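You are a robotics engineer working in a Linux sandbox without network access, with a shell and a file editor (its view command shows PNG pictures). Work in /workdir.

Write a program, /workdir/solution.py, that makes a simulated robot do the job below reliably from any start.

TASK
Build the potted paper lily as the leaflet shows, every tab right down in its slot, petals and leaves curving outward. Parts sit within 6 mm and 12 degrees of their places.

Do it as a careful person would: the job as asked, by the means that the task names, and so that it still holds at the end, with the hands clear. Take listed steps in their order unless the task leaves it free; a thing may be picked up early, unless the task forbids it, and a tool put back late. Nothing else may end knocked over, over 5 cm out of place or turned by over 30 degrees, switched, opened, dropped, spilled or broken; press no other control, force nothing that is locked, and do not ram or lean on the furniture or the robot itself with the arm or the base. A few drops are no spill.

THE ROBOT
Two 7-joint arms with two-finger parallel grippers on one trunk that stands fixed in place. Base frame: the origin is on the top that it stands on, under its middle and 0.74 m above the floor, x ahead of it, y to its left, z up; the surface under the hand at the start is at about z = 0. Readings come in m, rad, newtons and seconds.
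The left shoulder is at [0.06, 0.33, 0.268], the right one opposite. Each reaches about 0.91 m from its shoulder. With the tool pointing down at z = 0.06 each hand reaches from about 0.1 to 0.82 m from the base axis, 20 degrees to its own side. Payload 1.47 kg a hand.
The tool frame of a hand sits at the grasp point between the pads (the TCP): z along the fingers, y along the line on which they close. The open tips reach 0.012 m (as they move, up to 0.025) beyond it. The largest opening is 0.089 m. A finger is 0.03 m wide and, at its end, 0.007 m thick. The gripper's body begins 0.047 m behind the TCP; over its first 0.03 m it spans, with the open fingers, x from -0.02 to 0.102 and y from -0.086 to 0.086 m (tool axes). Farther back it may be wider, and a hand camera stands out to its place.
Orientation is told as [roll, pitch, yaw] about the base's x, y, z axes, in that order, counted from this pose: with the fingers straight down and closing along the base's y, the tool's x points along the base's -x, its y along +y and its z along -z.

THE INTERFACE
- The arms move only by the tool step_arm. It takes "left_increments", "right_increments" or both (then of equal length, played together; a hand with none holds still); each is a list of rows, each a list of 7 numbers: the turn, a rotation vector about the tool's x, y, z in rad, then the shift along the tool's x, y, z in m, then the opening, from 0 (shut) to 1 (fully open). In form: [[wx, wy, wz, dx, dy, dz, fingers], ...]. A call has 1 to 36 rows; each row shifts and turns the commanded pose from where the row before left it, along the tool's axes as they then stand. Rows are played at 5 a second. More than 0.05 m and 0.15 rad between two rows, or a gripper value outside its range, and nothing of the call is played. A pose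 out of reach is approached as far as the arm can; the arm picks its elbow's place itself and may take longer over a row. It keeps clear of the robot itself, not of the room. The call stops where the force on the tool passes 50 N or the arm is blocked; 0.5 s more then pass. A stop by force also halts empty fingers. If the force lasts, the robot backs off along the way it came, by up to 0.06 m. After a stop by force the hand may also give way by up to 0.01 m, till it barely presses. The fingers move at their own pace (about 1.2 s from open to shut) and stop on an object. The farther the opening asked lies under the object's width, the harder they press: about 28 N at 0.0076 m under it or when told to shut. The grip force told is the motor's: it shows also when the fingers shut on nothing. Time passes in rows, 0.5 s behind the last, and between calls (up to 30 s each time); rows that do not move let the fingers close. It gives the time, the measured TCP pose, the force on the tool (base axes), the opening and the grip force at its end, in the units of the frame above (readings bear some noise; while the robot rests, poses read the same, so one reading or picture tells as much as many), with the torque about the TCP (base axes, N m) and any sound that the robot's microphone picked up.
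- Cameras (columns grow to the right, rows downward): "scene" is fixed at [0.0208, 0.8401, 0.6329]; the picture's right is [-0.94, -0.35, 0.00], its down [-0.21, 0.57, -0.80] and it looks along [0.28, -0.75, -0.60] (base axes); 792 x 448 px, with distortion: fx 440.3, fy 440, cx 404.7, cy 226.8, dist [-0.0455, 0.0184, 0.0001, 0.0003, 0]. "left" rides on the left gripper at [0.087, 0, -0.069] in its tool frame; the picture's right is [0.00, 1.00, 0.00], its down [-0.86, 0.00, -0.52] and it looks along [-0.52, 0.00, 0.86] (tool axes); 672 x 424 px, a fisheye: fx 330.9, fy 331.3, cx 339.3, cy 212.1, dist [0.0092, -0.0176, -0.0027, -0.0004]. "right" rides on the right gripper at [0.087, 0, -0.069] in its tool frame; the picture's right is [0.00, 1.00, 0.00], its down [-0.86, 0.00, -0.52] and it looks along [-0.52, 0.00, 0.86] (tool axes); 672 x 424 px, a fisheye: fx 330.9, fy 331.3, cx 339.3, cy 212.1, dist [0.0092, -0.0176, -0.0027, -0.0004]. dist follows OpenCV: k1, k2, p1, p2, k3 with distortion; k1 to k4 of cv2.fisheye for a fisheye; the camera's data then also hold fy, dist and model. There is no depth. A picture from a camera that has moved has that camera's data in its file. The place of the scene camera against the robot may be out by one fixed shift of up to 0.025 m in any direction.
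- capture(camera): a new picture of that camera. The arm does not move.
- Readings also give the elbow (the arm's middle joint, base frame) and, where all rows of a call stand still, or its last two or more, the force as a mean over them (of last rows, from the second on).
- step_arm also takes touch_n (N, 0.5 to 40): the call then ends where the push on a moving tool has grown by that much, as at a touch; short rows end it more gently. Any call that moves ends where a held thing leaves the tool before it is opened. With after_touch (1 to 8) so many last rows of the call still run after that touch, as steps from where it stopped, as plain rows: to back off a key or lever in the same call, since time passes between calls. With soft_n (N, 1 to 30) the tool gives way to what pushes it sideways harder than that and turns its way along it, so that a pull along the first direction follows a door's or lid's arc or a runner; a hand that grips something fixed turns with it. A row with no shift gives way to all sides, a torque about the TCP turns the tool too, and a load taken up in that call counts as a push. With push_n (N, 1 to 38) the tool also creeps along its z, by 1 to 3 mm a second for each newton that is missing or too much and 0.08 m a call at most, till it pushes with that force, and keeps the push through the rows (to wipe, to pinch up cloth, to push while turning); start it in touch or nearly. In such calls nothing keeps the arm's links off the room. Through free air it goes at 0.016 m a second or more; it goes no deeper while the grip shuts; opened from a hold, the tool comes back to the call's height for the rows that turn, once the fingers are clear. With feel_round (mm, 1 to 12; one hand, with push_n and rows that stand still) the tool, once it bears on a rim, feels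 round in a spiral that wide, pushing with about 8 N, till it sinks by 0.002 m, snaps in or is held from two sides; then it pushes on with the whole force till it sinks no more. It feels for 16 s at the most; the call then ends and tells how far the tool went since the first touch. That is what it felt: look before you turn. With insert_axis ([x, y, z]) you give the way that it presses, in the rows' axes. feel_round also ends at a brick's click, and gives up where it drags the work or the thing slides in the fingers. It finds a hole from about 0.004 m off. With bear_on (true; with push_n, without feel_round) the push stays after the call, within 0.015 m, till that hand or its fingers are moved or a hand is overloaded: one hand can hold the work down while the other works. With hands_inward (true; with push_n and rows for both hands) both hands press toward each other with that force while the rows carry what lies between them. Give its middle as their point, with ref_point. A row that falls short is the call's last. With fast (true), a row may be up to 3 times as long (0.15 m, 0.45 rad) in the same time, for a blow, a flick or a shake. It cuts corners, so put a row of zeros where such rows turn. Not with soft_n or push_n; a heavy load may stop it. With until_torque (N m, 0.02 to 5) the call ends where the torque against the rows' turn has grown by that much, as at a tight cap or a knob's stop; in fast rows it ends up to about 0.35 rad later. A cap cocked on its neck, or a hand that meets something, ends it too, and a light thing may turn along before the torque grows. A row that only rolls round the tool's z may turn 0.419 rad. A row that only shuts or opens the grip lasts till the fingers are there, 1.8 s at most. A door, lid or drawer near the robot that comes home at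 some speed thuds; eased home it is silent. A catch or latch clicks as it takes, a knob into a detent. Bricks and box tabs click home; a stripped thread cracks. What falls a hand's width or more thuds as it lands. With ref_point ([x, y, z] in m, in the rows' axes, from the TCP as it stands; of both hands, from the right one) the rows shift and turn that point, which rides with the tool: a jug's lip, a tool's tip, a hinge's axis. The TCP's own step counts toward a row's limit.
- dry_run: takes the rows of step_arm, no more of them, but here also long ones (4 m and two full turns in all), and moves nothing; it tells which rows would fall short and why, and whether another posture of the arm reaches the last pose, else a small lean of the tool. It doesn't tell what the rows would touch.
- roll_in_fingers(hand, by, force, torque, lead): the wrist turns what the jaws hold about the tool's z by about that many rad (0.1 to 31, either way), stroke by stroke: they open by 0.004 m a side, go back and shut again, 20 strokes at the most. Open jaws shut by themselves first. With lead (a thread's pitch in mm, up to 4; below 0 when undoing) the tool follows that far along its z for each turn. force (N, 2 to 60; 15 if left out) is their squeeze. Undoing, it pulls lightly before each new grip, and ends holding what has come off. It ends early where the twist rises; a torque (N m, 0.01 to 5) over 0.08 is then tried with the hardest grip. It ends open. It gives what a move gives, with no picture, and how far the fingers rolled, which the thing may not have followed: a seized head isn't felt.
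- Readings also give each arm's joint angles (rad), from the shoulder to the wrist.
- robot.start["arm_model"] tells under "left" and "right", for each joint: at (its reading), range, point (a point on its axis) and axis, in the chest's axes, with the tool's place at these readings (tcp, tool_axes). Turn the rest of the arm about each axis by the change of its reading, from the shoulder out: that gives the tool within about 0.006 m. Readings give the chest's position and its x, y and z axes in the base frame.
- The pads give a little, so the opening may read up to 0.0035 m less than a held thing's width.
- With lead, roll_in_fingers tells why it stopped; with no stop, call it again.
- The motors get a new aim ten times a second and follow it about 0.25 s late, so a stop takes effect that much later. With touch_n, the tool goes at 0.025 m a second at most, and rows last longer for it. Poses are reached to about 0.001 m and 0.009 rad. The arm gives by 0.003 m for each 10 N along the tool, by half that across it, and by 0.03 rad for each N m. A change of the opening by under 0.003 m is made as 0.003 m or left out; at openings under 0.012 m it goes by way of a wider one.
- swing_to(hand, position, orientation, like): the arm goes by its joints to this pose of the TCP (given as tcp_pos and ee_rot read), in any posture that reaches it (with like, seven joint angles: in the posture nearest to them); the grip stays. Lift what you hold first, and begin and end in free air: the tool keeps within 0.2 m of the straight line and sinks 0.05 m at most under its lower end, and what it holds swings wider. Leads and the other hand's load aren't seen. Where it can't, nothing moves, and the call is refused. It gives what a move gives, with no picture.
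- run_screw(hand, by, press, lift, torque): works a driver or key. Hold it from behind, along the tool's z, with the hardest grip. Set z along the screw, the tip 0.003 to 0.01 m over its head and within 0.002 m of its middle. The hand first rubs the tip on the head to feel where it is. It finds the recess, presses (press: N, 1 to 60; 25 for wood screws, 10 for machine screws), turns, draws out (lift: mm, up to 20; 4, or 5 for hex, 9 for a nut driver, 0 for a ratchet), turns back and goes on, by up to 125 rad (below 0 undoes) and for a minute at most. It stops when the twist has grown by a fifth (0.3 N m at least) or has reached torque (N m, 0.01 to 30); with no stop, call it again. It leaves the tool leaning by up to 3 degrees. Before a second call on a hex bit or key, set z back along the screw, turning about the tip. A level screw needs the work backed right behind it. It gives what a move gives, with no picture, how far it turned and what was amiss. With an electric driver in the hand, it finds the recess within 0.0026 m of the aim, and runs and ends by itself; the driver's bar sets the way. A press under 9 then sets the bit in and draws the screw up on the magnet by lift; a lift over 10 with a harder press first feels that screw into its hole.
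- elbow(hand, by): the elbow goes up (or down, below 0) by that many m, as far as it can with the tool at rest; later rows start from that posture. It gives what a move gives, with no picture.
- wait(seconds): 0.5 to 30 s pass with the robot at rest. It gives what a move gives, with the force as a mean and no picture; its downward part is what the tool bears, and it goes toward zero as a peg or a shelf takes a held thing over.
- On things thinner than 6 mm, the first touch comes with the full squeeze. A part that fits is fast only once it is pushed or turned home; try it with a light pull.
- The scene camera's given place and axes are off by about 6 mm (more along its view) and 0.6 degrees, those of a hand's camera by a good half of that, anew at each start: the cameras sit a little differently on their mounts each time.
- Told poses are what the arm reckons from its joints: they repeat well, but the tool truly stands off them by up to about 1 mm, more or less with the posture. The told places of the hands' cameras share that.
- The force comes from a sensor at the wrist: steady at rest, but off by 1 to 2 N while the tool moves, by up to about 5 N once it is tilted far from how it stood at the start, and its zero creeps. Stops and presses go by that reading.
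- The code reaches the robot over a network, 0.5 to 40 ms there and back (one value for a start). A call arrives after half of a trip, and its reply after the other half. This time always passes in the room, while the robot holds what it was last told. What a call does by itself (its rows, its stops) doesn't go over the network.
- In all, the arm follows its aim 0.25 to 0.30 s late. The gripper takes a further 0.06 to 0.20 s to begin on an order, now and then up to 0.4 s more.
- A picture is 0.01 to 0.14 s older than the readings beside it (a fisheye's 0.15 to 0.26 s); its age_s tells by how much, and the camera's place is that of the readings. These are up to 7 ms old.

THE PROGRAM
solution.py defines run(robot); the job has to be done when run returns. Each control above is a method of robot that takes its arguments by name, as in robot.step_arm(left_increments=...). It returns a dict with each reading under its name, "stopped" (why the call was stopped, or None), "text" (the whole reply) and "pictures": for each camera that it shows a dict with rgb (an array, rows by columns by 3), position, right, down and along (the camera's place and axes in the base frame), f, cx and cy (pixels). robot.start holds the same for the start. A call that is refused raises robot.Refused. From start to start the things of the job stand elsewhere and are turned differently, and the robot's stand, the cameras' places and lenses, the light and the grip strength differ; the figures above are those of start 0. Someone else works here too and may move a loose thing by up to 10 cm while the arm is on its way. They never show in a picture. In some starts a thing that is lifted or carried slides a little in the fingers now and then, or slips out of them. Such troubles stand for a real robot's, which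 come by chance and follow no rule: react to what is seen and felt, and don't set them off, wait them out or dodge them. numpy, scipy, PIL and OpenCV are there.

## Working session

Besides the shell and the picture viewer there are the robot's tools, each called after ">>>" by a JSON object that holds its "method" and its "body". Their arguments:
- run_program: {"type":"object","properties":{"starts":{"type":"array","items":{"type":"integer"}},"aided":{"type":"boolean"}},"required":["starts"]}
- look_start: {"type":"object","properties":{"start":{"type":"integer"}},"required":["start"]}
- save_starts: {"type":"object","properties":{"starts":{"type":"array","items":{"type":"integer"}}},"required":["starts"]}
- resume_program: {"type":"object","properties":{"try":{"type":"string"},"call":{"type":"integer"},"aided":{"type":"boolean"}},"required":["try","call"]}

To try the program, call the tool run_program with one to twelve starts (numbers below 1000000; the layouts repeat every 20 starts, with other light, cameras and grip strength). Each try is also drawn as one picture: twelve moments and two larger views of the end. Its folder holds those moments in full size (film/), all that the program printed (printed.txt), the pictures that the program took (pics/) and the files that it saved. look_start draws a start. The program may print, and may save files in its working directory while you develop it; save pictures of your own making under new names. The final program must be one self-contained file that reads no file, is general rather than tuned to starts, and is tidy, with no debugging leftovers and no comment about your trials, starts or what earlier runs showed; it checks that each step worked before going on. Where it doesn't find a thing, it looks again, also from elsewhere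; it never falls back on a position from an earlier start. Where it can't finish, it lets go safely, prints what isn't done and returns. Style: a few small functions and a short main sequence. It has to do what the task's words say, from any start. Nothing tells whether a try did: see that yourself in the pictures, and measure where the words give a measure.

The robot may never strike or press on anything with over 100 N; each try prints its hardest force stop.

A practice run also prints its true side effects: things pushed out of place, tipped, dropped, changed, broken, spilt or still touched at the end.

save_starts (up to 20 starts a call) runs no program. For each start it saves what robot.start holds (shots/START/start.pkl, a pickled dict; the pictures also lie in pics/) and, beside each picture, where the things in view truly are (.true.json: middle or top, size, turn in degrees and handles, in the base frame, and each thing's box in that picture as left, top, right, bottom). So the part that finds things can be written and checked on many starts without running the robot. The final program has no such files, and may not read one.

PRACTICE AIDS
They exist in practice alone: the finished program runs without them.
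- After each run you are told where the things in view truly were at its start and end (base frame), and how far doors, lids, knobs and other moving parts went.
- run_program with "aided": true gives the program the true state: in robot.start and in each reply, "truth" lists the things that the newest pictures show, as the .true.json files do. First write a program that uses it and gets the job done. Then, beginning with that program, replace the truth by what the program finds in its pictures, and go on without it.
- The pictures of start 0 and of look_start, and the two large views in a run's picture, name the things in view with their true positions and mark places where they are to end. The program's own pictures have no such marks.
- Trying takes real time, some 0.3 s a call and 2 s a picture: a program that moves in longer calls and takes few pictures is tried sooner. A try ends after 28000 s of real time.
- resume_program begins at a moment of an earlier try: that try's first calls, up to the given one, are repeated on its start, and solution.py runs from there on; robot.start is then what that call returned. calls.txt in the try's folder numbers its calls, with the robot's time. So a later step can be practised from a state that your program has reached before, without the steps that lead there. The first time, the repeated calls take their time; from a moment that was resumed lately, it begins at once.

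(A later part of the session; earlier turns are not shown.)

```bash
cd /workdir && cat src/60_task.py dev/debug.py dev/build.sh dev/all.sh dev/fake.py
```

```text
# ---------------------------------------------------------------- taking parts

BACK = shift(z=-0.035)


def plan_grip(arm, part, grips, beside=None, whim=0.0):
    """The best way for an arm to close in on a part with one of these grips and to lift it, or None."""
    if not grips:
        return None
    tools = part.frame @ np.array([grip.frame for grip in grips])
    lines = np.stack([tools @ shift(z=-0.055), tools @ shift(z=-0.025), tools, shift(z=0.025) @ tools], 1)
    costs = np.array([grip.cost for grip in grips]) + rng.uniform(0, whim, len(grips))
    return arm.plan(lines, [hand_spheres(grip.wide) for grip in grips], costs, part, beside)


def holds(arm):
    return arm.load is not None and arm.width > arm.opening + 0.8 * MM


def close_in(arm, part, grips, beside=None, whim=0.0):
    """Brings the open hand before a part, and plans the grip anew for as long as its picture differs much."""
    for _ in range(3):
        plan = plan_grip(arm, part, grips, beside, whim)
        if plan is None:
            raise Setback(f"the {arm.hand} hand cannot get at the {part.kind.name}")
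        arm.jaws(grips[plan.index].wide)
        arm.go(plan)
        refit(arm.room, part, [arm.snap()])
        near = [grip for grip in grips if np.less(gap(part.frame @ grip.frame, plan.line[2]), (0.015, 16)).all()]
        plan = plan_grip(arm, part, near, beside)
        if plan and np.abs(plan.posture - arm.posture).max() < 0.5:
            return near[plan.index]
    raise Setback(f"the {part.kind.name} is not seen clearly enough")


def grasp(arm, part, grips, beside=None, whim=0.0):
    grip = close_in(arm, part, grips, beside, whim)
    tool, arm.opening = part.frame @ grip.frame, grip.wide
    arm.slide(tool @ shift(z=-0.045))
    arm.slide(tool @ shift(z=-0.03))
    try:
        arm.slide(tool, 2.5 * MM, touch_n=5)
    except Setback:
        if gap(arm.tool, tool)[0] > 3 * MM:
            raise
        arm.slide(arm.aim @ shift(z=-1.5 * MM))
    arm.jaws(grip.asked)
    if not max(grip.asked + 0.8 * MM, grip.held - 6 * MM) < arm.width < grip.held + 4 * MM:
        arm.jaws(grip.wide)
        raise Setback(f"the {arm.hand} hand missed the {part.kind.name}")
    arm.load, arm.hold, arm.grip, part.seat = part, inv(arm.tool) @ part.frame, grip, None


def pick(arm, part, grips, whim):
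    grasp(take_turn(arm), part, grips, whim=whim)
    arm.slide(shift(z=0.018) @ arm.aim, 2 * MM)
    arm.slide(shift(z=0.012) @ arm.aim)
    if not holds(arm):
        raise Setback(f"the {part.kind.name} slipped from the {arm.hand} hand")


def release(arm):
    """Opens the hand and draws it back."""
    arm.load = None
    arm.jaws(arm.grip.wide)
    arm.slide(arm.aim @ BACK, 6 * MM)


def plan_meeting(giver, taker):
    """Where in the air one hand should hold its part so that the other can take it with a final grip."""
    part, room = giver.load, giver.room
    axes = twist(np.c_[np.zeros((1500, 3)), Rotation.random(1500, random_state=rng).as_rotvec()])
    frames = twist(np.c_[rng.uniform((0.15, -0.3, 0.12), (0.45, 0.3, 0.3), (1500, 3)), np.zeros((1500, 3))]) @ axes
    tools = {giver: frames @ inv(giver.hold), taker: frames @ part.kind.final[0].frame}
    costs = sum(1 - tool[:, :3, 2] @ unit([0.25, -0.7 * arm.side, -0.7]) for arm, tool in tools.items())
    costs += 3 * frames[:, 2, 3] + 10 * np.maximum(0, 0.17 - np.linalg.norm(frames[:, :2, 3] - room.pot[:2, 3], axis=1))
    found = []
    for k in np.argsort(costs)[:60]:
        offer = giver.plan([[tools[giver][k], tools[giver][k] @ BACK]], ignore=part, margin=0.02)
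        if offer:
            beside = giver.body(offer.posture, hand_spheres(giver.grip.wide))
            taking = plan_grip(taker, Part(part.kind, frames[k]), part.kind.final, beside)
            found += [(costs[k] + offer.cost + taking.cost, offer)] if taking else []
        if len(found) == 4:
            break
    return min(found, key=lambda pair: pair[0])[1] if found else None


def hand_over(giver, taker):
    part = giver.load
    giver.go(plan_meeting(giver, taker))
    if not holds(giver):
        raise Setback(f"the {part.kind.name} slipped from the {giver.hand} hand")
    grasp(taker, part, part.kind.final, giver.body(giver.posture, hand_spheres(giver.grip.wide)))
    release(giver)
    if not holds(taker):
        raise Setback(f"the {part.kind.name} slipped from the {taker.hand} hand")
    giver.park()


def lay_down(arm):
    """Lays the held part on a free spot, if it can be on one that both arms reach."""
    part, room, hand = arm.load, arm.room, arm.hand_shape()
    count = 600
    spins = np.c_[np.zeros((count, 3)), rng.normal(0, 0.45, (count, 2)), np.zeros(count)]
    yaws = np.c_[np.zeros((count, 5)), rng.uniform(-np.pi, np.pi, count)]
    frames = twist(yaws) @ twist(spins) @ DOWN @ arm.hold
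    spots = np.c_[rng.uniform((0.13, -0.4), (0.45, 0.4), (count, 2)), np.full(count, 0.05)]
    frames[:, :3, 3] = spots - frames[:, :3, :3] @ part.kind.shape.middle
    tools = frames @ inv(arm.hold)
    spheres = carried(tools, hand)
    tools[:, 2, 3] += 0.013 - (spheres[..., 2] - spheres[..., 3]).min(1)
    heights = carried(tools @ arm.hold, part.kind.shape.middle[None])[:, 0, 2]
    footprints = carried(frames, part.kind.shape.dots[::4]) * (1, 1, 0) + (0, 0, 0.06)
    crowding = np.maximum(0, 0.05 - room.distance(footprints, part).min(1)) + np.abs(spots[:, 1]) / 10
    lines = np.stack([tools @ shift(z=-0.05), tools @ shift(z=-0.025), tools], 1)
    plan = arm.plan(lines, hand, 60 * heights + 100 * crowding, part)
    arm.go(plan)
    with contextlib.suppress(Setback):
        arm.slide(plan.line[-1], 3 * MM, touch_n=4)
    release(arm)


# ---------------------------------------------------------------- setting parts

def plan_seat(arm, seat, hold, width):
    """The best way for an arm to bring a part that it holds like this into a seat, or None."""
    stages = [stage @ inv(hold) for stage in (seat.kind.hover, shift(z=0.025), shift(z=TAB), np.eye(4))]
    stages.insert(3, stages[3] @ BACK)
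    lines = [arm.room.pot @ seat.frame @ turn("z", angle) @ stages for angle in seat.kind.turns]
    return arm.plan(lines, hand_spheres(width), ignore=arm.load)


def take_aim(arm, seat):
    """Hovers by the seat and gives the tool's pose at which the part would sit in it, both seen in one picture."""
    part, room = arm.load, arm.room
    for _ in range(3):
        plan = plan_seat(arm, seat, arm.hold, arm.grip.wide)
        if plan is None:
            raise Setback(f"the {arm.hand} hand cannot set the {seat.name} as it holds it")
        place = plan.line[-1] @ arm.hold
        if gap(arm.tool, plan.line[0])[0] < 0.06 and np.abs(plan.posture - arm.posture).max() < 0.4:
            arm.slide(plan.line[0])
        else:
            arm.go(plan)
        view, before = arm.snap(), arm.hold
        refit(room, part, [view])
        arm.hold = inv(arm.tool) @ part.frame
        if np.less(gap(before, arm.hold), (6 * MM, 6)).all():
            break
    hole = spot_hole(view, place, seat.kind is STAMEN, 3 * MM)
    if hole is not None:
        place[:3, 3] = hole
    return place @ inv(arm.hold)


def lower(arm, seated):
    """Lowers the part in small steps; tells if it went right down before it met resistance."""
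    arm.slide(shift(z=TAB + 3 * MM) @ seated, 4 * MM, still=3)
    zero, aside = arm.read("mean force"), np.zeros(2)
    for height in np.r_[np.arange(15.5, 10, -0.8), np.arange(9, 3, -1.5), np.arange(2.5, -5, -1)] * MM:
        arm.slide(shift(*aside, height) @ seated, still=3)
        force = arm.read("mean force") - zero
        log("   lower", round(height * 1000, 1), (arm.tool[:3, 3] - seated[:3, 3]) * 1000, force)
        if force[2] > (1 if height > 0.01 and arm.load.kind is not STAMEN else 2.5):
            break
        aside += np.clip(0.15 * force[:2] * (np.abs(force[:2]) > 0.5), -0.4, 0.4) * MM
    return height < 3 * MM


def insert(arm, seat):
    part = arm.load
    rings = [(0, 1), (0.6, 6), (1.2, 10), (1.8, 14)]
    offsets = [turn("z", 360 * k / count) @ shift(radius * MM) for radius, count in rings for k in range(count)]
    for attempt, offset in enumerate(offsets):
        if attempt % 4 == 0:
            seated = take_aim(arm, seat)
            arm.slide(shift(z=0.025) @ seated)
        if lower(arm, shift(*offset[:3, 3]) @ seated):
            break
        arm.slide(shift(z=TAB + 3 * MM) @ shift(*offset[:3, 3]) @ seated, 3 * MM)
        if attempt % 4 == 3:
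            arm.slide(shift(z=0.025) @ seated)
    else:
        raise Setback(f"the {seat.name} does not go in")
    release(arm)
    views, around = [arm.snap()], heading(arm.room.pot @ seat.frame)
    with contextlib.suppress(Setback):
        views.append(look(arm, [part.frame[:3, 3] + (0, 0, 0.03)], np.add(around, (-90, -60, 60, 90)), (40, 50), 0.19))
    refit(arm.room, part, views)
    check_seat(arm.room, part, seat)


def check_seat(room, part, seat):
    """Marks a part as seated, if its pose says that it is."""
    local = inv(room.pot @ seat.frame) @ part.frame
    log("   seat", seat.name, untwist(local)[:3] * 1000, np.degrees(untwist(local)[3:]))
    part.seat = None
    if np.linalg.norm(local[:3, 3]) > 3.5 * MM or min(gap(turn("z", a), local)[1] for a in seat.kind.turns) > 11:
        raise Setback(f"the {seat.name} does not sit right")
    part.seat = seat


# ---------------------------------------------------------------- the job

def cost_of(plan):
    return 1000 if plan is None else plan.cost


def fetchings(arms, part):
    """For each arm, the cheapest way to get the part into its hand: its cost, the arm that picks, and the grips."""
    kind, ways = part.kind, {arm: [] for arm in arms}
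    for grips in (kind.final, kind.passing, kind.others):
        for picker in arms:
            cost = cost_of(plan_grip(picker, part, grips))
            ways[picker].append((cost + (0 if grips is kind.final else 12), picker, grips))
            ways[picker.other].append((cost + (4 if grips is kind.passing else 12), picker, grips))
        if all(min(way[0] for way in ways[arm]) < 12 for arm in arms):
            break
    return {arm: min(ways[arm], key=lambda way: way[0]) for arm in arms}


def choose(arms, room, seat):
    """The part and the arm for a seat, chosen so that the later seats can be served too, and how to fetch the part."""
    parts = [part for part in room.parts if part.kind is seat.kind and not part.seat]
    if not parts:
        raise Setback(f"no {seat.kind.name} is to be seen")
    seats = [later for later in SEATS[SEATS.index(seat):] if later.kind is seat.kind][:len(parts)]
    grip, ways = seat.kind.final[0], [fetchings(arms, part) for part in parts]
    setting = np.array([[cost_of(plan_seat(arm, later, inv(grip.frame), grip.wide)) for arm in arms] for later in seats])
    known = room.parts
    room.parts = known + [Part(later.kind, room.pot @ later.frame) for later in seats[:-1]]
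    hindered = [fetchings(arms, part) for part in parts] if len(seats) > 1 else ways
    room.parts = known
    now, last = (np.array([[way[arm][0] for arm in arms] for way in each]) for each in (ways, hindered))
    costs = setting[:, None] + now + np.linspace(0, 1, len(seats))[:, None, None] ** 0.5 * np.clip(last - now, 0, 30)
    log("costs", seat.name, setting.T.round(1), now.T.round(1), last.T.round(1))
    index = linear_sum_assignment(costs.min(2))[1][0]
    arm = arms[costs[0, index].argmin()]
    return parts[index], arm, *ways[index][arm][1:]


def free_hands(arms):
    """Lays down what the hands hold and takes them out of the way."""
    for arm in sorted(arms, key=holds):
        with contextlib.suppress(Setback):
            if holds(arm):
                lay_down(arm)
            arm.load = None
            arm.park()


def fill(arms, room, seat):
    for attempt in range(6):
        try:
            part, setter, picker, grips = choose(arms, room, seat)
            log("chosen", part.middle, setter.hand, picker.hand, grips is part.kind.final)
            pick(picker, part, grips, 0.5 * attempt)
            if picker is not setter and grips is part.kind.passing:
                hand_over(picker, setter)
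            elif picker is not setter or grips is not part.kind.final:
                raise Setback(f"the {part.kind.name} has to be laid elsewhere")
            insert(setter, seat)
            return
        except Setback as setback:
            print(f"{seat.name}: {setback}")
            free_hands(arms)
            survey(arms, room)
    raise Setback("too many tries")


def run(robot):
    room, readings = Room(), dict(robot.start)
    arms = left, right = [Arm(robot, readings, room, hand) for hand in HANDS]
    left.other, right.other = right, left
    try:
        survey(arms, room, get_bearings(arms, room))
        for seat in SEATS:
            fill(arms, room, seat)
    except Setback as setback:
        print(f"Giving up: {setback}")
    free_hands(arms)
    missing = [seat.name for seat in SEATS if all(part.seat is not seat for part in room.parts)]
    print(f"Not done: {', '.join(missing)}" if missing else "The lily is built.")
# ---- dev only: records every call so that a run can be replayed offline
import pickle, time, traceback
np.set_printoptions(precision=3, suppress=True, linewidth=200)
LOG = open('log.txt', 'w')
def log(*a):
    print(*a, file=LOG); LOG.flush()
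class Recorder:
    def __init__(s, robot):
        s.robot, s.start, s.Refused, s.file, s.n, s.truth = robot, robot.start, robot.Refused, open('rec.pkl', 'wb'), 0, []
        s.save(robot.start)
    def save(s, x):
        if isinstance(x, dict) and x.get('pictures'):
            x = dict(x); x['pictures'] = {k: dict(p, rgb=cv2.imencode('.png', p['rgb'])[1]) for k, p in x['pictures'].items()}
        pickle.dump(x, s.file); s.file.flush()
    def __getattr__(s, name):
        def f(**kw):
            s.n += 1
            try: r = getattr(s.robot, name)(**kw)
            except s.Refused as e:
                s.save((name, kw)); s.save(str(e)); log(s.n, name, 'REFUSED', e); raise
            s.save((name, kw)); s.save(r); s.truth = r.get('truth', s.truth)
            h = kw.get('hand') or ('left' if 'left_increments' in kw else 'right' if 'right_increments' in kw else None)
            if h and h + '_tcp_pos' in r:
                q = np.array(r[h + '_joint angles'])
                log(s.n, r['clock'], name[:5], h[0], np.array(r[h + '_tcp_pos']) * 1000, 'q', q.round(2), 'F', r[h + '_wrist_force'], 'w', r[h + '_width'], r[h + '_grasp_force'],
                    ('dq %.3f' % np.abs(q - kw['like']).max()) if 'like' in kw else '', r['stopped'] or '')
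            elif name == 'capture': log(s.n, 'capture', kw['camera'])
            return r
        return f
def _tile(view, shape, frame, size=300):
    p = view.outline(shape, frame)[1]
    if len(p) < 2: return np.zeros((size, size, 3), np.uint8)
    m = (p.min(0) + p.max(0)) / 2; z = size / ((p.max(0) - p.min(0)).max() + 40); A = np.array([[z, 0, size / 2 - z * m[0]], [0, z, size / 2 - z * m[1]]])
    im = cv2.warpAffine((255 * (view.image[:, :, ::-1] / 255.) ** .7).astype(np.uint8), A, (size, size), flags=cv2.INTER_CUBIC)
    for u in p[::2] * z + A[:, 2]: cv2.circle(im, tuple(np.round(u).astype(int)), 1, (255, 255, 0), -1)
    return im
REC = [None]; TILES = []
_refit, _run, _refine, _spot_hole = refit, run, refine, spot_hole
LAST = []
def refine(*a, **k):
    r = _refine(*a, **k); LAST.append(r[1]); return r
def refit(room, part, views):
    before = part.frame; LAST.clear(); ok = 'FAIL'
    try:
        _refit(room, part, views); ok = ''
    finally:
        d = untwist(inv(before) @ part.frame)
        log('   refit', len(TILES), part.kind.name, 'shares', np.array(LAST).ravel(), 'truth', truth_error(part), 'moved', d[:3] * 1000, np.degrees(d[3:]), ok)
        for v in views:
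            t = _tile(v, part.kind.shape, part.frame, 220); cv2.putText(t, f'{len(TILES)} c{REC[0].n} {ok}', (4, 16), 0, .5, (255, 255, 255), 2); TILES.append(t)
        T = TILES + [0 * t] * (-len(TILES) % 8)
        cv2.imwrite('tiles.png', np.vstack([np.hstack(T[i:i + 8]) for i in range(0, len(T), 8)]))
def truth_error(part):
    v = part.kind.shape.vertices; c = apply(part.frame, (v.min(0) + v.max(0)) / 2 if part.kind is not STAMEN else (0, 0, .0355))
    T = [t for t in REC[0].truth if part.kind.name in t['name']]
    if not T: return None
    t = min(T, key=lambda t: np.linalg.norm(t['centre'] - c))
    return ((c - t['centre']) * 1000).round(1), round(np.degrees(np.arccos(part.frame[2, 2])) - t['tilt'], 1)
def spot_hole(view, frame, is_round, reach):
    r = _spot_hole(view, frame, is_round, reach)
    if reach > 2.6 * MM: log('   hole', None if r is None else apply(inv(frame), r) * 1000, view.project(frame[:3, 3]))
    return r
_init = Setback.__init__
def _logged(s, *a):
    _init(s, *a); log('!! SETBACK', *a)
Setback.__init__ = _logged
def run(robot):
    REC[0] = Recorder(robot); t = time.time()
    _run(REC[0]); print('real', round(time.time() - t))
#!/bin/bash
# build.sh            -> clean solution.py
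# build.sh a.py b.py  -> solution.py with dev files appended
cd /workdir
python3 - "$@" <<'P'
import sys,glob
parts=[open(f).read().strip('\n') for f in sorted(glob.glob('src/*.py'))+sys.argv[1:]]
open('solution.py','w').write('\n\n\n'.join(parts)+'\n')
P
python3 -m py_compile solution.py && wc -l solution.py
#!/bin/bash
# dev/all.sh [starts]: the fake robot on two CPUs
cd /workdir; export OMP_NUM_THREADS=1
rm -f /tmp/fake_*.txt
for k in ${@:-$(seq 0 19)}; do echo $k; done | xargs -P2 -I{} sh -c 'timeout 400 python3 dev/fake.py {} > /tmp/fake_{}.txt 2>&1'
for k in ${@:-$(seq 0 19)}; do grep -v "is built" /tmp/fake_$k.txt | cut -c1-200 | head -14 | tr '\n' '|'; echo; done
"""Kinematic stand-in for the robot with perfect sight: checks that every layout can be planned."""
import warnings; warnings.simplefilter('ignore')
import sys,glob,pickle,time,traceback; sys.path.insert(0,'/workdir/dev')
for f in sorted(glob.glob('/workdir/src/*.py')): exec(compile(open(f).read(),f,'exec'))
np.set_printoptions(precision=2,suppress=True,linewidth=170)
VERB='-v' in sys.argv
def log(*a):
    if VERB and 'lower' not in a[0]: print(*a)
K={k.name:k for k in (PETAL,SPRAY,STAMEN)}
class Fake:
    class Refused(Exception): pass
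    def __init__(s,start): s.start=start; s.swings=0; s.low=1; s.travel=0
    def reply(s,a,q,T,w):
        return {a.hand+'_joint angles':q,a.hand+'_tcp_pos':T[:3,3],a.hand+'_ee_rot':Rotation.from_matrix((T@inv(DOWN))[:3,:3]).as_euler('xyz'),a.hand+'_width':w,a.hand+'_mean force':np.zeros(3),'stopped':None}
    def swing_to(s,hand,position,orientation,like):
        a=s.arms[hand]; s.swings+=1; s.travel+=np.linalg.norm((like-a.posture)*REACH)
        if VERB: print('  swing',hand,np.array(position),np.array(like))
        return s.reply(a,np.array(like),pose(position,Rotation.from_euler('xyz',orientation).as_matrix())@DOWN,a.width)
    def step_arm(s,**kw):
        hand='left' if 'left_increments' in kw else 'right'; a=s.arms[hand]; q=a.posture; T=a.tool
        for row in kw[hand+'_increments']:
            assert np.linalg.norm(row[:3])<.15 and np.linalg.norm(row[3:6])<.05 and 0<=row[6]<=1,row
            T=T@twist(np.r_[row[3:6],row[:3]])
        assert len(kw[hand+'_increments'])<=36
        q,ok=a.chain.solve(T[None],q[None],0,10); q=q[0]
        if not ok[0] or (np.minimum(q-a.chain.low,a.chain.high-q)<.05).any(): print('   slide trouble',q)
        w=row[6]*.089
        if w<1e-4 or abs(w-.017)<1e-4: w=a.width if a.load else s.held
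        elif abs(w-.03)<1e-4: w=.034
        elif abs(w-.063)<1e-4: w=.07
        return s.reply(a,q,T,w)
def refit(room,part,views):
    F.kind=part.kind
    part.frame=part.frame@twist(rng.normal(0,1,6)*np.repeat([.5*MM,.015],3))
def close_in(*a,_f=close_in):
    g=_f(*a); F.held=g.held; return g
def lay_down(arm,_f=lay_down):
    p=arm.load; _f(arm)
    if p.kind is not SPRAY:
        up=unit([-.17,.96*np.sign(p.frame[2,1]),.22]) if p.kind is PETAL else unit(np.r_[p.frame[2,:2],.1]); m=p.middle; was=p.frame[2,:3]
        R=Rotation.align_vectors([[0,0,1]],[p.frame[:3,:3]@up])[0].as_matrix()@p.frame[:3,:3]; loc=apply(inv(board),m); on=abs(loc[0]-.045)<.15 and abs(loc[1])<.37
        p.frame=pose([m[0],m[1],(.0135 if p.kind is PETAL else .011)+.008*on],R)@shift(*-p.kind.shape.middle); print('   laid',m,was)
def spot_hole(*a): return None
def lower(arm,seated): arm.slide(seated); return True
def survey(arms,room,views=()):
    if not room.parts: room.parts=[Part(K[n],f) for n,f in parts]
    room.floor=0
def get_bearings(arms,room):
    F.arms={a.hand:a for a in arms}; room.pot,room.board=pot,board; room.floor=0
    for a in arms: r=a.rest=find_rest(a); F_.update(a=a); a.readings.update(F.reply(a,r,a.chain.tool_pose(r)[0],.089)); a.aim=a.tool
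F_={}
_route=Arm.route
def route(s,goal,detour):
    try: return _route(s,goal,detour)
    except Setback:
        hand,beside=s.hand_shape(),s.other.body(s.other.posture); Q=np.linspace(s.posture,goal,12)
        print('   no route',s.hand,s.posture,goal,(s.clearance(Q,hand,beside,s.load)[[0,-1]]*1000).ravel(), s.tool[:3,3],s.chain.tool_pose(goal)[0,:3,3]); raise
Arm.route=route
def free_hands(arms,_f=free_hands):
    F.fails=getattr(F,'fails',0)+1
    if F.fails>4 and '-k' not in sys.argv: raise KeyboardInterrupt
    _f(arms)

Arm.snap=lambda s:None
for k in [int(x) for x in sys.argv[1:] if x[0]!='-'] or range(20):
    d=glob.glob(f'/workdir/runs/01[01]_start{k}')[0]; pot,board,parts,rests,mounts=pickle.load(open(d+'/room.pkl','rb'))
    if k==3: parts.append(('stamen bunch',shift(.457,.19,.02)@turn('z',101)@turn('y',84)@shift(*-STAMEN.shape.middle)))
    F=Fake(pickle.load(open(d+'/rec.pkl','rb'))); t=time.time(); print('== start',k); 
    try: run(F)
    except KeyboardInterrupt: print('   ABORT')
    print('   swings',F.swings,'travel %.1f'%F.travel,'time %.0f'%(time.time()-t),flush=True)
```

```bash
cd /workdir && ls runs | tr '\n' ' '; grep -h REFUSED runs/*/log.txt | cut -d' ' -f2- | sort | uniq -c | sort -rn | head; grep -n "SETBACK\|refit\|seat \|chosen\|hole" runs/012_start5/log.txt | cut -c1-260
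```

```text
002_start0 003_start0 004_start0 005_start0 006_start0 006_start18 006_start3 007_start0 007_start18 007_start3 008_start0 009_start0 009_start3 010_start1 010_start10 010_start11 010_start2 010_start4 010_start5 010_start6 010_start7 010_start8 010_start9 011_start0 011_start12 011_start13 011_start14 011_start15 011_start16 011_start17 011_start18 011_start19 011_start3 012_start0 012_start11 012_start18 012_start5 013_start0 013_start11 013_start5 013_start8 014_start18 015_start18 016_start18      90 swing_to REFUSED it found no way there; nothing moved
35:chosen [ 0.41  -0.154  0.048] right right True
39:   refit 0 leaf spray shares [0.906] truth (array([-0.1, -2.6, -1.6]), np.float64(-2.0)) moved [ 1.126  0.414 -1.136] [-0.463 -2.526 -0.744] 
49:   refit 1 leaf spray shares [0.895] truth (array([ 0.4, -1. , -1.5]), np.float64(-1.2)) moved [-0.244 -0.082  0.247] [ 0.272  0.021 -0.527] 
50:   hole [0.1 0.6 0. ] [342.469  74.291]
96:   refit 2 leaf spray shares [0.964 0.801] truth (array([ 0.3, -0.6, -0.2]), np.float64(0.5)) moved [-1.564  0.123  4.203] [0.    4.587 0.142] 
97:   seat leaf spray [-0.694  0.683  0.294] [ 0.234  4.529 -0.049]
102:chosen [0.384 0.158 0.02 ] right right True
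107:   refit 4 stamen bunch shares [0.701 0.707] truth (array([ 0.2, -0.7, -1.1]), np.float64(0.6)) moved [-0.443 -0.818 -0.461] [ 0.747 -0.083 -0.576] 
119:!! SETBACK the stamen bunch is not where it should be
120:   refit 5 stamen bunch shares [0.598 0.382] truth (array([ 0.4,  0.9, -1.7]), np.float64(0.2)) moved [0. 0. 0.] [ 0. -0. -0.] FAIL
147:chosen [0.14  0.052 0.011] right right True
151:   refit 6 stamen bunch shares [0.693 0.681] truth (array([-0.3, -0.3, -1.9]), np.float64(0.8)) moved [ 3.472 -1.444 -1.178] [-0.625 -1.388 -1.174] 
162:   refit 7 stamen bunch shares [0.676 0.256 0.26  0.618 0.647] truth (array([-0.9,  0.9, -0.4]), np.float64(-0.3)) moved [ 2.275  0.749 -0.427] [ 0.583 -0.573  0.182] 
163:   hole [ 0.4 -0.3  0. ] [342.343 338.764]
203:   refit 8 stamen bunch shares [0.759 0.769 0.756 0.78 ] truth (array([-1.7,  1.4, -0.9]), np.float64(0.6)) moved [-0.175 -0.262 -0.418] [ 0.169  0.687 -0.181] 
204:   seat stamen bunch [-1.124 -0.388 -0.379] [   0.677    0.118 -104.881]
209:chosen [0.291 0.186 0.065] right right True
215:   refit 10 petal shares [0.886] truth (array([-0.3, -0.7,  0.4]), np.float64(-2.8)) moved [ 0.303 -2.039 -1.267] [-2.537 -2.548 -2.162] 
226:   refit 11 petal shares [0.771 0.328 0.594] truth (array([ 0.1, -0.1, -1.5]), np.float64(-0.9)) moved [ 1.186 -0.358  0.101] [ 0.789  1.823 -0.068] 
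227:   hole [0.1 0.7 0. ] [342.728  60.054]
316:   refit 12 petal shares [0.841 0.563] truth (array([-0.6,  0.3, -0.9]), np.float64(-2.6)) moved [ 3.116 -1.281 -2.572] [-1.421 -0.764 -0.759] 
317:   seat petal at 0 degrees [ 3.246 -0.287 -3.426] [-1.253 -0.533 -0.935]
318:!! SETBACK the petal at 0 degrees does not sit right
338:chosen [ 0.319 -0.023  0.163] right right True
342:   refit 14 petal shares [0.708 0.686] truth (array([7.7, 1.7, 3. ]), np.float64(12.0)) moved [-1.296 -3.73   5.129] [0.397 4.346 7.262] 
351:   refit 15 petal shares [0.612 0.309] truth (array([ 3.2, -0.1,  0.2]), np.float64(-3.0)) moved [ 3.126 -7.936 -3.549] [-7.843 -4.246 -2.164] 
354:!! SETBACK the petal is not where it should be
355:   refit 16 petal shares [0.597 0.402] truth (array([ 3.5, -0. ,  0.7]), np.float64(1.0)) moved [0. 0. 0.] [ 0. -0.  0.] FAIL
380:chosen [0.168 0.073 0.012] right left False
388:   refit 17 petal shares [0.806] truth (array([-0.6, -0.7, -0.3]), np.float64(-0.0)) moved [ 0.04  -6.214 -2.039] [-2.319 -1.15   4.075] 
400:   refit 18 petal shares [0.952] truth (array([ 0.9,  0.5, -1.5]), np.float64(-0.3)) moved [-1.129  2.044  1.709] [2.278 1.739 1.977] 
411:   refit 19 petal shares [0.781] truth (array([ 0.1,  0.3, -0.9]), np.float64(-0.5)) moved [ 0.148 -1.362 -0.884] [-0.359 -1.614 -0.222] 
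412:   hole [0.1 0.9 0. ] [342.963  60.794]
455:   refit 20 petal shares [0.819 0.919] truth (array([0.1, 1.5, 0.1]), np.float64(0.5)) moved [-0.314 -0.657  1.952] [-0.371  4.373 -0.147] 
456:   seat petal at 0 degrees [-0.199  0.398  0.898] [-0.273  4.516 -0.292]
461:chosen [ 0.293 -0.294  0.052] left left True
468:   refit 22 petal shares [0.457 0.919] truth (array([-0.2, -0.1, -0.8]), np.float64(-0.5)) moved [-1.858 16.641  9.23 ] [ 2.69  -7.165  6.413] 
472:   refit 23 petal shares [0.945] truth (array([ 0.3,  0.1, -0.6]), np.float64(-2.7)) moved [ 1.516  0.133 -1.079] [ 0.243 -2.187  0.251] 
483:   refit 24 petal shares [0.814] truth (array([ 0.6, -0.3, -1.6]), np.float64(0.8)) moved [-0.871  0.014  0.67 ] [-0.375  3.082 -0.301] 
484:   hole [0.5 0.1 0. ] [342.001  69.644]
525:   refit 25 petal shares [0.94  0.897] truth (array([-0.1, -0.9, -0.7]), np.float64(-0.8)) moved [ 0.614  0.057 -0.454] [-0.278  3.403 -0.502] 
526:   seat petal at 120 degrees [ 1.59   0.036 -0.746] [-0.291  3.211 -0.342]
531:chosen [ 0.299 -0.255  0.022] left right False
538:!! SETBACK the petal is not where it should be
539:   refit 27 petal shares [0.106 0.062 0.2   0.204] truth (array([  5.8, -54.4, -44.3]), np.float64(10.9)) moved [ 0.  0. -0.] [0. 0. 0.] FAIL
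559:chosen [0.291 0.326 0.065] right right True
564:   refit 28 petal shares [0.941] truth (array([-0.3, -0.5,  0.7]), np.float64(-3.0)) moved [ 0.195 -2.587 -0.431] [-2.166 -2.722 -1.193] 
574:   refit 29 petal shares [0.807] truth (array([ 0.8, -1. , -1.4]), np.float64(0.4)) moved [0.808 0.81  0.523] [0.489 3.38  0.12 ] 
575:   hole [-0.3  0.6  0. ] [339.923  59.509]
619:   refit 30 petal shares [0.934 0.933] truth (array([ 0.6, -0.3, -0.6]), np.float64(-0.0)) moved [0.644 0.37  0.613] [-0.044  3.836 -0.206] 
620:   seat petal at 240 degrees [ 0.504  0.457 -0.091] [-0.131  3.993 -0.017]
625:chosen [0.291 0.256 0.065] right right True
629:   refit 32 petal shares [0.923] truth (array([-0.3, -0.4,  0.6]), np.float64(-2.9)) moved [ 0.132 -1.754 -0.572] [-1.764 -2.398 -1.364] 
640:   refit 33 petal shares [0.665 0.645] truth (array([-0.2, -0.5, -0.7]), np.float64(-0.1)) moved [-0.416 -1.014  0.399] [0.284 2.868 0.488] 
641:   hole [ 0.2 -0.1  0. ] [340.926  62.578]
686:   refit 34 petal shares [0.887 0.926] truth (array([-1.1,  0. , -0.4]), np.float64(0.1)) moved [-0.462 -0.137  0.978] [-0.379  3.933 -0.391] 
687:   seat petal at 60 degrees [0.249 0.16  0.145] [-0.278  4.107 -0.287]
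692:chosen [ 0.29  -0.205  0.065] left left True
699:   refit 36 petal shares [0.952] truth (array([ 0.1, -0.1, -0.3]), np.float64(-2.5)) moved [ 1.977 -0.507 -1.436] [-0.727 -2.647 -0.495] 
714:   refit 37 petal shares [0.797] truth (array([ 0.2, -0. , -0. ]), np.float64(0.7)) moved [-0.783  0.186  0.751] [-0.293  2.863 -0.394] 
715:   hole [-0.  -0.3  0. ] [339.547  68.232]
756:   refit 38 petal shares [0.942 0.9  ] truth (array([ 0.5, -0.7, -0.2]), np.float64(-0.4)) moved [ 0.497  0.275 -0.06 ] [-0.15   3.374 -0.347] 
757:   seat petal at 180 degrees [ 1.114 -0.144  0.016] [-0.01   3.557 -0.391]
762:chosen [ 0.166 -0.153  0.014] right left False
769:   refit 40 petal shares [0.804] truth (array([-1.2,  0.7,  0.9]), np.float64(-0.2)) moved [ 0.687 -3.383 -0.012] [-4.386 -1.37   2.607] 
775:   refit 41 petal shares [0.829] truth (array([-1.5,  0.4,  0.1]), np.float64(0.0)) moved [-0.725  2.015  0.703] [ 0.277  0.929 -4.097] 
790:   refit 42 petal shares [0.917] truth (array([ 0.8,  1.3, -1.5]), np.float64(0.3)) moved [ 0.757 -0.449 -0.674] [0.624 0.163 0.61 ] 
803:   refit 43 petal shares [0.777 0.774] truth (array([ 0.7,  0.1, -0.9]), np.float64(0.9)) moved [ 1.79  -0.251  0.727] [-0.73  -0.258 -0.252] 
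804:   hole [0.  0.2 0. ] [340.453  58.668]
847:   refit 44 petal shares [0.938 0.912] truth (array([ 1.1,  0.4, -0.4]), np.float64(0.2)) moved [0.009 0.504 0.723] [ 0.045  4.078 -0.326] 
848:   seat petal at 300 degrees [-0.111  0.22   0.287] [-0.164  4.212 -0.383]
```

View /workdir/runs/012_start5/tiles.png

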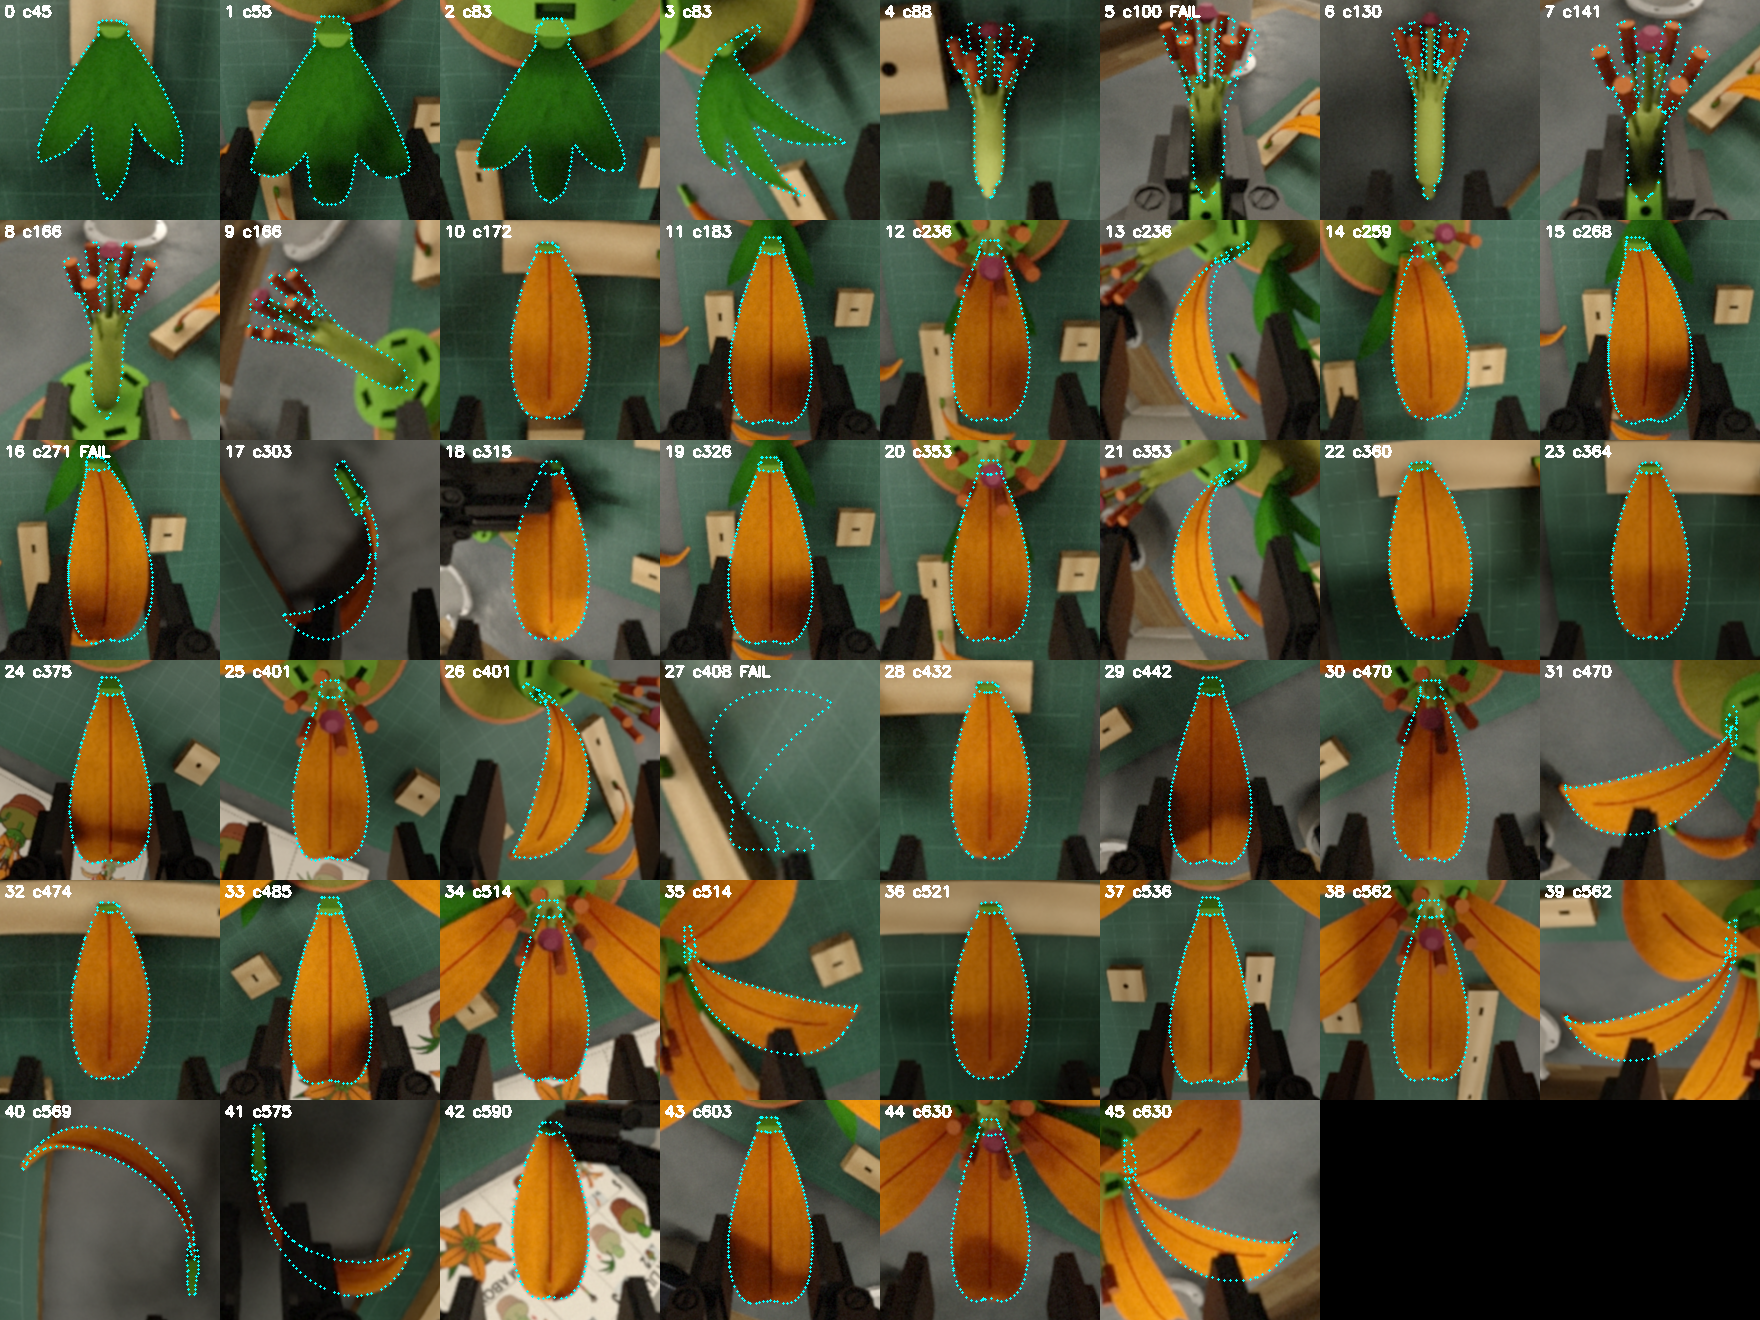

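```bash
cd /workdir && sed -n 226,318p runs/012_start5/log.txt | grep -v "step_" | cut -c1-150; sed -n 316,380p runs/012_start5/log.txt | cut -c1-190
```

```text
   refit 11 petal shares [0.771 0.328 0.594] truth (array([ 0.1, -0.1, -1.5]), np.float64(-0.9)) moved [ 1.186 -0.358  0.101] [ 0.789  1.823 -0.068] 
   hole [0.1 0.7 0. ] [342.728  60.054]
   lower 15.5 [ 0.765 -0.545 15.929] [ 0.14 -0.02  0.04]
   lower 14.7 [ 0.665 -0.445 14.929] [ 0.14  0.04 -0.01]
   lower 13.9 [ 0.765 -0.545 13.929] [ 0.02  0.02 -0.08]
   lower 13.1 [ 0.765 -0.545 13.929] [-0.02 -0.05 -0.1 ]
   lower 12.3 [ 0.865 -0.545 12.929] [ 0.03 -0.01 -0.08]
   lower 11.5 [-0.135 -0.445 11.629] [ 0.27 -0.2   0.72]
   lower 10.7 [-0.035 -0.545 11.129] [-0.03 -0.92  1.42]
   lower 15.5 [-0.135 -0.345 16.129] [0.08 0.09 0.17]
   lower 14.7 [-0.135 -0.345 15.129] [-0.07  0.01  0.08]
   lower 13.9 [-0.035 -0.545 14.229] [0.01 0.16 0.07]
   lower 13.1 [ 0.065 -0.545 13.129] [0.21 0.09 0.09]
   lower 12.3 [ 0.065 -0.545 13.129] [0.22 0.03 0.11]
   lower 11.5 [ 0.165 -0.545 12.629] [ 0.28 -0.24  1.24]
   lower 15.5 [-0.035 -1.165 16.029] [0.11 0.07 0.1 ]
   lower 14.7 [-0.135 -1.165 15.029] [0.14 0.04 0.1 ]
   lower 13.9 [-0.135 -1.265 13.829] [ 0.28 -0.04  0.28]
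   lower 13.1 [-0.135 -1.065 13.029] [0.15 0.   0.26]
   lower 12.3 [-0.135 -0.965 13.029] [ 0.09 -0.02  0.26]
   lower 11.5 [-0.035 -1.165 11.829] [0.13 0.21 0.27]
   lower 10.7 [-0.135 -1.165 11.229] [-0.28 -0.53  1.62]
   lower 15.5 [ 0.065 -1.365 15.329] [-0.03  0.02  0.02]
   lower 14.7 [ 0.065 -1.365 15.329] [-0.07  0.09  0.08]
   lower 13.9 [ 0.065 -1.265 14.329] [0.01 0.08 0.12]
   lower 13.1 [-0.135 -1.265 13.429] [0.03 0.01 0.28]
   lower 12.3 [-0.135 -1.365 12.029] [-0.13 -0.05  0.07]
   lower 11.5 [-0.135 -1.365 12.029] [-0.18 -0.06  0.04]
   lower 10.7 [-0.135 -1.465 11.229] [-0.26 -0.12  0.19]
   lower 9.0 [ 0.065 -1.365  9.129] [-0.26 -0.4   0.68]
   lower 7.5 [-0.135 -1.565  8.229] [-0.12  0.01  0.11]
   lower 6.0 [ 0.165 -1.365  5.929] [0.06 0.02 0.01]
   lower 4.5 [-0.035 -1.365  4.929] [-0.07 -0.04 -0.05]
   lower 2.5 [-0.135 -0.565  2.529] [-0.16 -0.23  0.05]
   lower 1.5 [-0.135 -0.765  1.729] [-0.12 -0.04  0.02]
   lower 0.5 [-0.035 -0.765  0.329] [ 0.09 -0.07 -0.08]
   lower -0.5 [ 0.065 -0.865 -0.571] [-0.09 -0.1  -0.01]
   lower -1.5 [ 0.165 -0.865 -0.971] [ 0.05 -0.43  1.46]
   lower -2.5 [ 0.265 -0.865 -0.971] [-0.1 -0.8  2.6]
232 capture right
233 358.9 swing r [ 382.7 -114.2  428.4] q [ 0.49 -0.22  0.09  1.69  0.    1.7  -0.99] F [0.1, -0.1, 0.1] w 0.0474 0.0 dq 0.003 
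234 360.5 swing r [369.3 -26.6 219.7] q [ 0.42  0.07  0.02  2.07  0.67  1.38 -0.65] F [0.3, -0.2, 0.2] w 0.0474 0.1 dq 0.081 
236 capture right
   refit 12 petal shares [0.841 0.563] truth (array([-0.6,  0.3, -0.9]), np.float64(-2.6)) moved [ 3.116 -1.281 -2.572] [-1.421 -0.764 -0.759] 
   seat petal at 0 degrees [ 3.246 -0.287 -3.426] [-1.253 -0.533 -0.935]
!! SETBACK the petal at 0 degrees does not sit right
   refit 12 petal shares [0.841 0.563] truth (array([-0.6,  0.3, -0.9]), np.float64(-2.6)) moved [ 3.116 -1.281 -2.572] [-1.421 -0.764 -0.759] 
   seat petal at 0 degrees [ 3.246 -0.287 -3.426] [-1.253 -0.533 -0.935]
!! SETBACK the petal at 0 degrees does not sit right
237 363.4 swing r [ 410.3 -315.7  307.5] q [-0.03 -0.31 -0.11  2.13  0.27  1.5  -1.45] F [0.4, 0.1, -0.1] w 0.0474 0.0 dq 0.011 
238 365.9 swing r [ 241.1 -540.1  380.8] q [-0.46 -0.69 -0.24  2.17 -0.15  1.64 -2.23] F [-0.1, -0.1, -0.4] w 0.0474 0.1 dq 0.045 
239 369.5 swing l [273.4 427.4 316.2] q [-0.25 -0.51  0.13  2.27 -0.27  1.8   2.46] F [0.7, -0.2, 0.1] w 0.0888 0.0 dq 0.026 
241 capture left
242 372.1 swing l [286.6 273.9 315.7] q [ 0.37 -0.69  0.21  2.4  -0.29  1.66  2.09] F [0.4, 0.0, 0.0] w 0.0888 0.0 dq 0.039 
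243 373.5 swing l [206.4 147.  315.5] q [ 0.87 -0.9   0.37  2.54 -0.26  1.5   1.64] F [0.7, 0.4, 0.1] w 0.0888 0.0 dq 0.045 
245 capture left
246 376.4 swing l [342.7 330.8 358.3] q [ 0.14 -0.69  0.03  2.28 -0.19  1.53  1.17] F [0.6, -0.3, 0.2] w 0.0888 0.0 dq 0.029 
247 378.8 swing l [241.4 619.5 380.4] q [-0.54 -0.48 -0.34  2.03 -0.15  1.57  0.72] F [0.3, 0.1, -0.2] w 0.0888 0.1 dq 0.008 
248 380.5 swing r [ 265.8 -475.4  350.9] q [ 0.17 -0.7  -0.56  2.16 -0.19  1.8  -2.36] F [0.4, -0.1, -0.3] w 0.0474 0.1 dq 0.012 
249 382.8 swing r [ 273.  -413.1  316.2] q [ 0.76 -0.71 -0.87  2.14 -0.21  1.96 -2.5 ] F [0.5, -0.1, -0.3] w 0.0474 0.0 dq 0.007 
251 capture right
252 385.4 swing r [ 287.1 -272.7  343.2] q [ 0.55 -0.57 -0.41  2.19  0.11  1.83 -2.38] F [0.2, -0.1, 0.0] w 0.0474 0.0 dq 0.007 
253 386.7 swing r [ 273.3 -133.4  316. ] q [ 0.3  -0.42  0.06  2.22  0.44  1.7  -2.29] F [0.4, -0.5, -0.1] w 0.0474 0.0 dq 0.016 
255 capture right
costs petal at 0 degrees [[   1.3    0.4    0.5 1000.     0.4    0.8]
 [   0.7    1.2    0.8    0.8    1.7    1. ]] [[1000.     1.6    0.7    2.     0.8    1.4]
 [1000.     0.5    1.1    0.7    1.3    0.4]] [[1000.     1.6    0.7    2.1    0.8    1.9]
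 [1000.     0.5    1.1    0.7    1.3    0.9]]
chosen [ 0.319 -0.023  0.163] right right True
256 397.0 step_ r [ 273.1 -133.3  315.8] q [ 0.3  -0.42  0.06  2.23  0.44  1.7  -2.29] F [0.5, 0.0, -0.2] w 0.0474 0.0  
257 399.6 swing r [301.2 -43.8 244.7] q [ 0.64 -0.52  0.25  2.53  0.05  0.9  -0.72] F [-0.2, -0.2, -0.4] w 0.0474 0.0 dq 0.004 
259 capture right
   refit 14 petal shares [0.708 0.686] truth (array([7.7, 1.7, 3. ]), np.float64(12.0)) moved [-1.296 -3.73   5.129] [0.397 4.346 7.262] 
260 401.9 step_ r [303.8 -49.8 236.9] q [ 0.68 -0.56  0.18  2.61  0.08  0.81 -0.9 ] F [0.2, 0.0, -0.2] w 0.0474 0.0  
261 402.9 step_ r [306.9 -47.6 222. ] q [ 0.68 -0.52  0.18  2.63  0.08  0.76 -0.9 ] F [0.3, 0.0, -0.3] w 0.0474 0.0  
262 405.9 step_ r [312.7 -42.  193.4] q [ 0.67 -0.45  0.19  2.66  0.08  0.65 -0.89] F [0.1, -0.2, -0.1] w 0.0474 0.1  
263 407.3 step_ r [312.7 -42.  193.5] q [ 0.68 -0.45  0.19  2.66  0.08  0.65 -0.89] F [-0.1, -0.2, 0.1] w 0.0337 11.6  
264 409.7 step_ r [313.9 -41.6 211.5] q [ 0.68 -0.47  0.18  2.62  0.08  0.71 -0.9 ] F [0.5, -0.2, -0.1] w 0.0337 11.5  
265 410.7 step_ r [313.4 -42.1 223.2] q [ 0.68 -0.49  0.18  2.6   0.08  0.75 -0.9 ] F [0.1, -0.3, 0.2] w 0.0337 11.4  
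266 412.2 step_ r [314.6 -74.  216.1] q [ 0.64 -0.42  0.1   2.5   0.14  0.98 -0.9 ] F [0.0, -0.3, -0.5] w 0.0337 11.6  
268 capture right
   refit 15 petal shares [0.612 0.309] truth (array([ 3.2, -0.1,  0.2]), np.float64(-3.0)) moved [ 3.126 -7.936 -3.549] [-7.843 -4.246 -2.164] 
269 414.9 step_ r [312.7 -76.3 217. ] q [ 0.65 -0.55  0.12  2.64  0.13  0.82 -0.92] F [0.1, -0.3, -0.2] w 0.0337 12.5  
271 capture right
!! SETBACK the petal is not where it should be
   refit 16 petal shares [0.597 0.402] truth (array([ 3.5, -0. ,  0.7]), np.float64(1.0)) moved [0. 0. 0.] [ 0. -0.  0.] FAIL
272 419.9 swing r [212.1 -22.5 226.3] q [ 0.86 -0.31  0.28  2.33 -0.01  1.26 -2.22] F [0.2, -0.2, -0.1] w 0.0337 11.3 dq 0.005 
273 421.3 swing r [166.   74.8 140.5] q [ 0.97  0.14  0.4   2.12 -0.16  1.15 -2.48] F [-0.2, -0.2, -0.3] w 0.0337 11.9 dq 0.026 
274 425.3 step_ r [168.2  62.1  93.3] q [ 0.96  0.19  0.4   2.21 -0.2   1.02 -2.45] F [0.5, -0.1, 0.1] w 0.0337 11.5  
275 426.5 step_ r [168.2  62.   93.1] q [ 0.96  0.19  0.4   2.21 -0.2   1.02 -2.45] F [0.3, -0.2, -0.1] w 0.0477 0.1  
276 428.3 step_ r [166.5  71.4 126.7] q [ 0.96  0.15  0.41  2.15 -0.17  1.11 -2.47] F [0.1, -0.3, 0.0] w 0.0477 0.0  
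277 430.3 swing r [266.3  61.9 302.8] q [ 0.83  0.08  0.34  1.71 -0.15  1.59 -2.61] F [0.4, 0.0, -0.5] w 0.0477 0.0 dq 0.024 
278 432.6 swing r [ 416.4 -284.   365.4] q [ 0.19 -0.3   0.04  1.94 -0.15  1.62 -2.42] F [0.5, 0.0, -0.1] w 0.0477 0.0 dq 0.024 
279 435.0 swing r [ 240.8 -539.5  380.2] q [-0.46 -0.69 -0.24  2.17 -0.15  1.64 -2.24] F [0.0, -0.1, -0.1] w 0.0477 0.1 dq 0.045 
280 438.6 swing l [273.6 427.  316.2] q [-0.27 -0.5   0.15  2.27 -0.27  1.8   2.45] F [1.2, 0.2, 0.1] w 0.0888 0.1 dq 0.044 
282 capture left
283 441.3 swing l [286.5 273.8 315.4] q [ 0.29 -0.7   0.27  2.4  -0.26  1.65  2.05] F [0.6, 0.3, -0.1] w 0.0888 0.2 dq 0.040 
284 442.7 swing l [206.1 147.  316.3] q [ 0.88 -0.89  0.36  2.53 -0.26  1.51  1.66] F [0.3, 0.5, 0.0] w 0.0888 0.1 dq 0.043 
286 capture left
287 445.6 swing l [342.8 330.2 356.9] q [ 0.14 -0.68  0.03  2.28 -0.2   1.53  1.18] F [0.8, 0.1, 0.1] w 0.0888 0.2 dq 0.029 
288 448.0 swing l [240.9 619.2 379.9] q [-0.54 -0.48 -0.34  2.03 -0.16  1.57  0.73] F [0.3, -0.4, 0.4] w 0.0888 0.0 dq 0.004 
289 450.4 swing r [ 265.4 -475.5  350.4] q [ 0.16 -0.7  -0.56  2.16 -0.18  1.8  -2.36] F [0.1, -0.3, -0.4] w 0.0477 0.1 dq 0.010 
290 451.8 swing r [ 273.7 -413.5  315.9] q [ 0.77 -0.71 -0.87  2.14 -0.21  1.96 -2.5 ] F [0.0, -0.4, -0.1] w 0.0477 0.1 dq 0.004 
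292 capture right
293 454.8 swing r [ 273.4 -132.9  316. ] q [ 0.38 -0.42  0.    2.23  0.42  1.68 -2.26] F [0.0, 0.2, 0.0] w 0.0477 0.1 dq 0.017 
295 capture right
costs petal at 0 degrees [[   0.8    0.5    0.5 1000.     0.4    0.4]
 [   0.3    1.2    0.8    0.2    1.6    0.5]] [[1000.     1.6    0.6    2.1    1.    11.4]
 [1000.     0.5    1.     0.7    1.5    9.3]] [[1000.     1.6    0.6    2.1    1.    11.3]
 [1000.     0.5    1.     0.7    1.4    9.3]]
chosen [0.168 0.073 0.012] right left False
```

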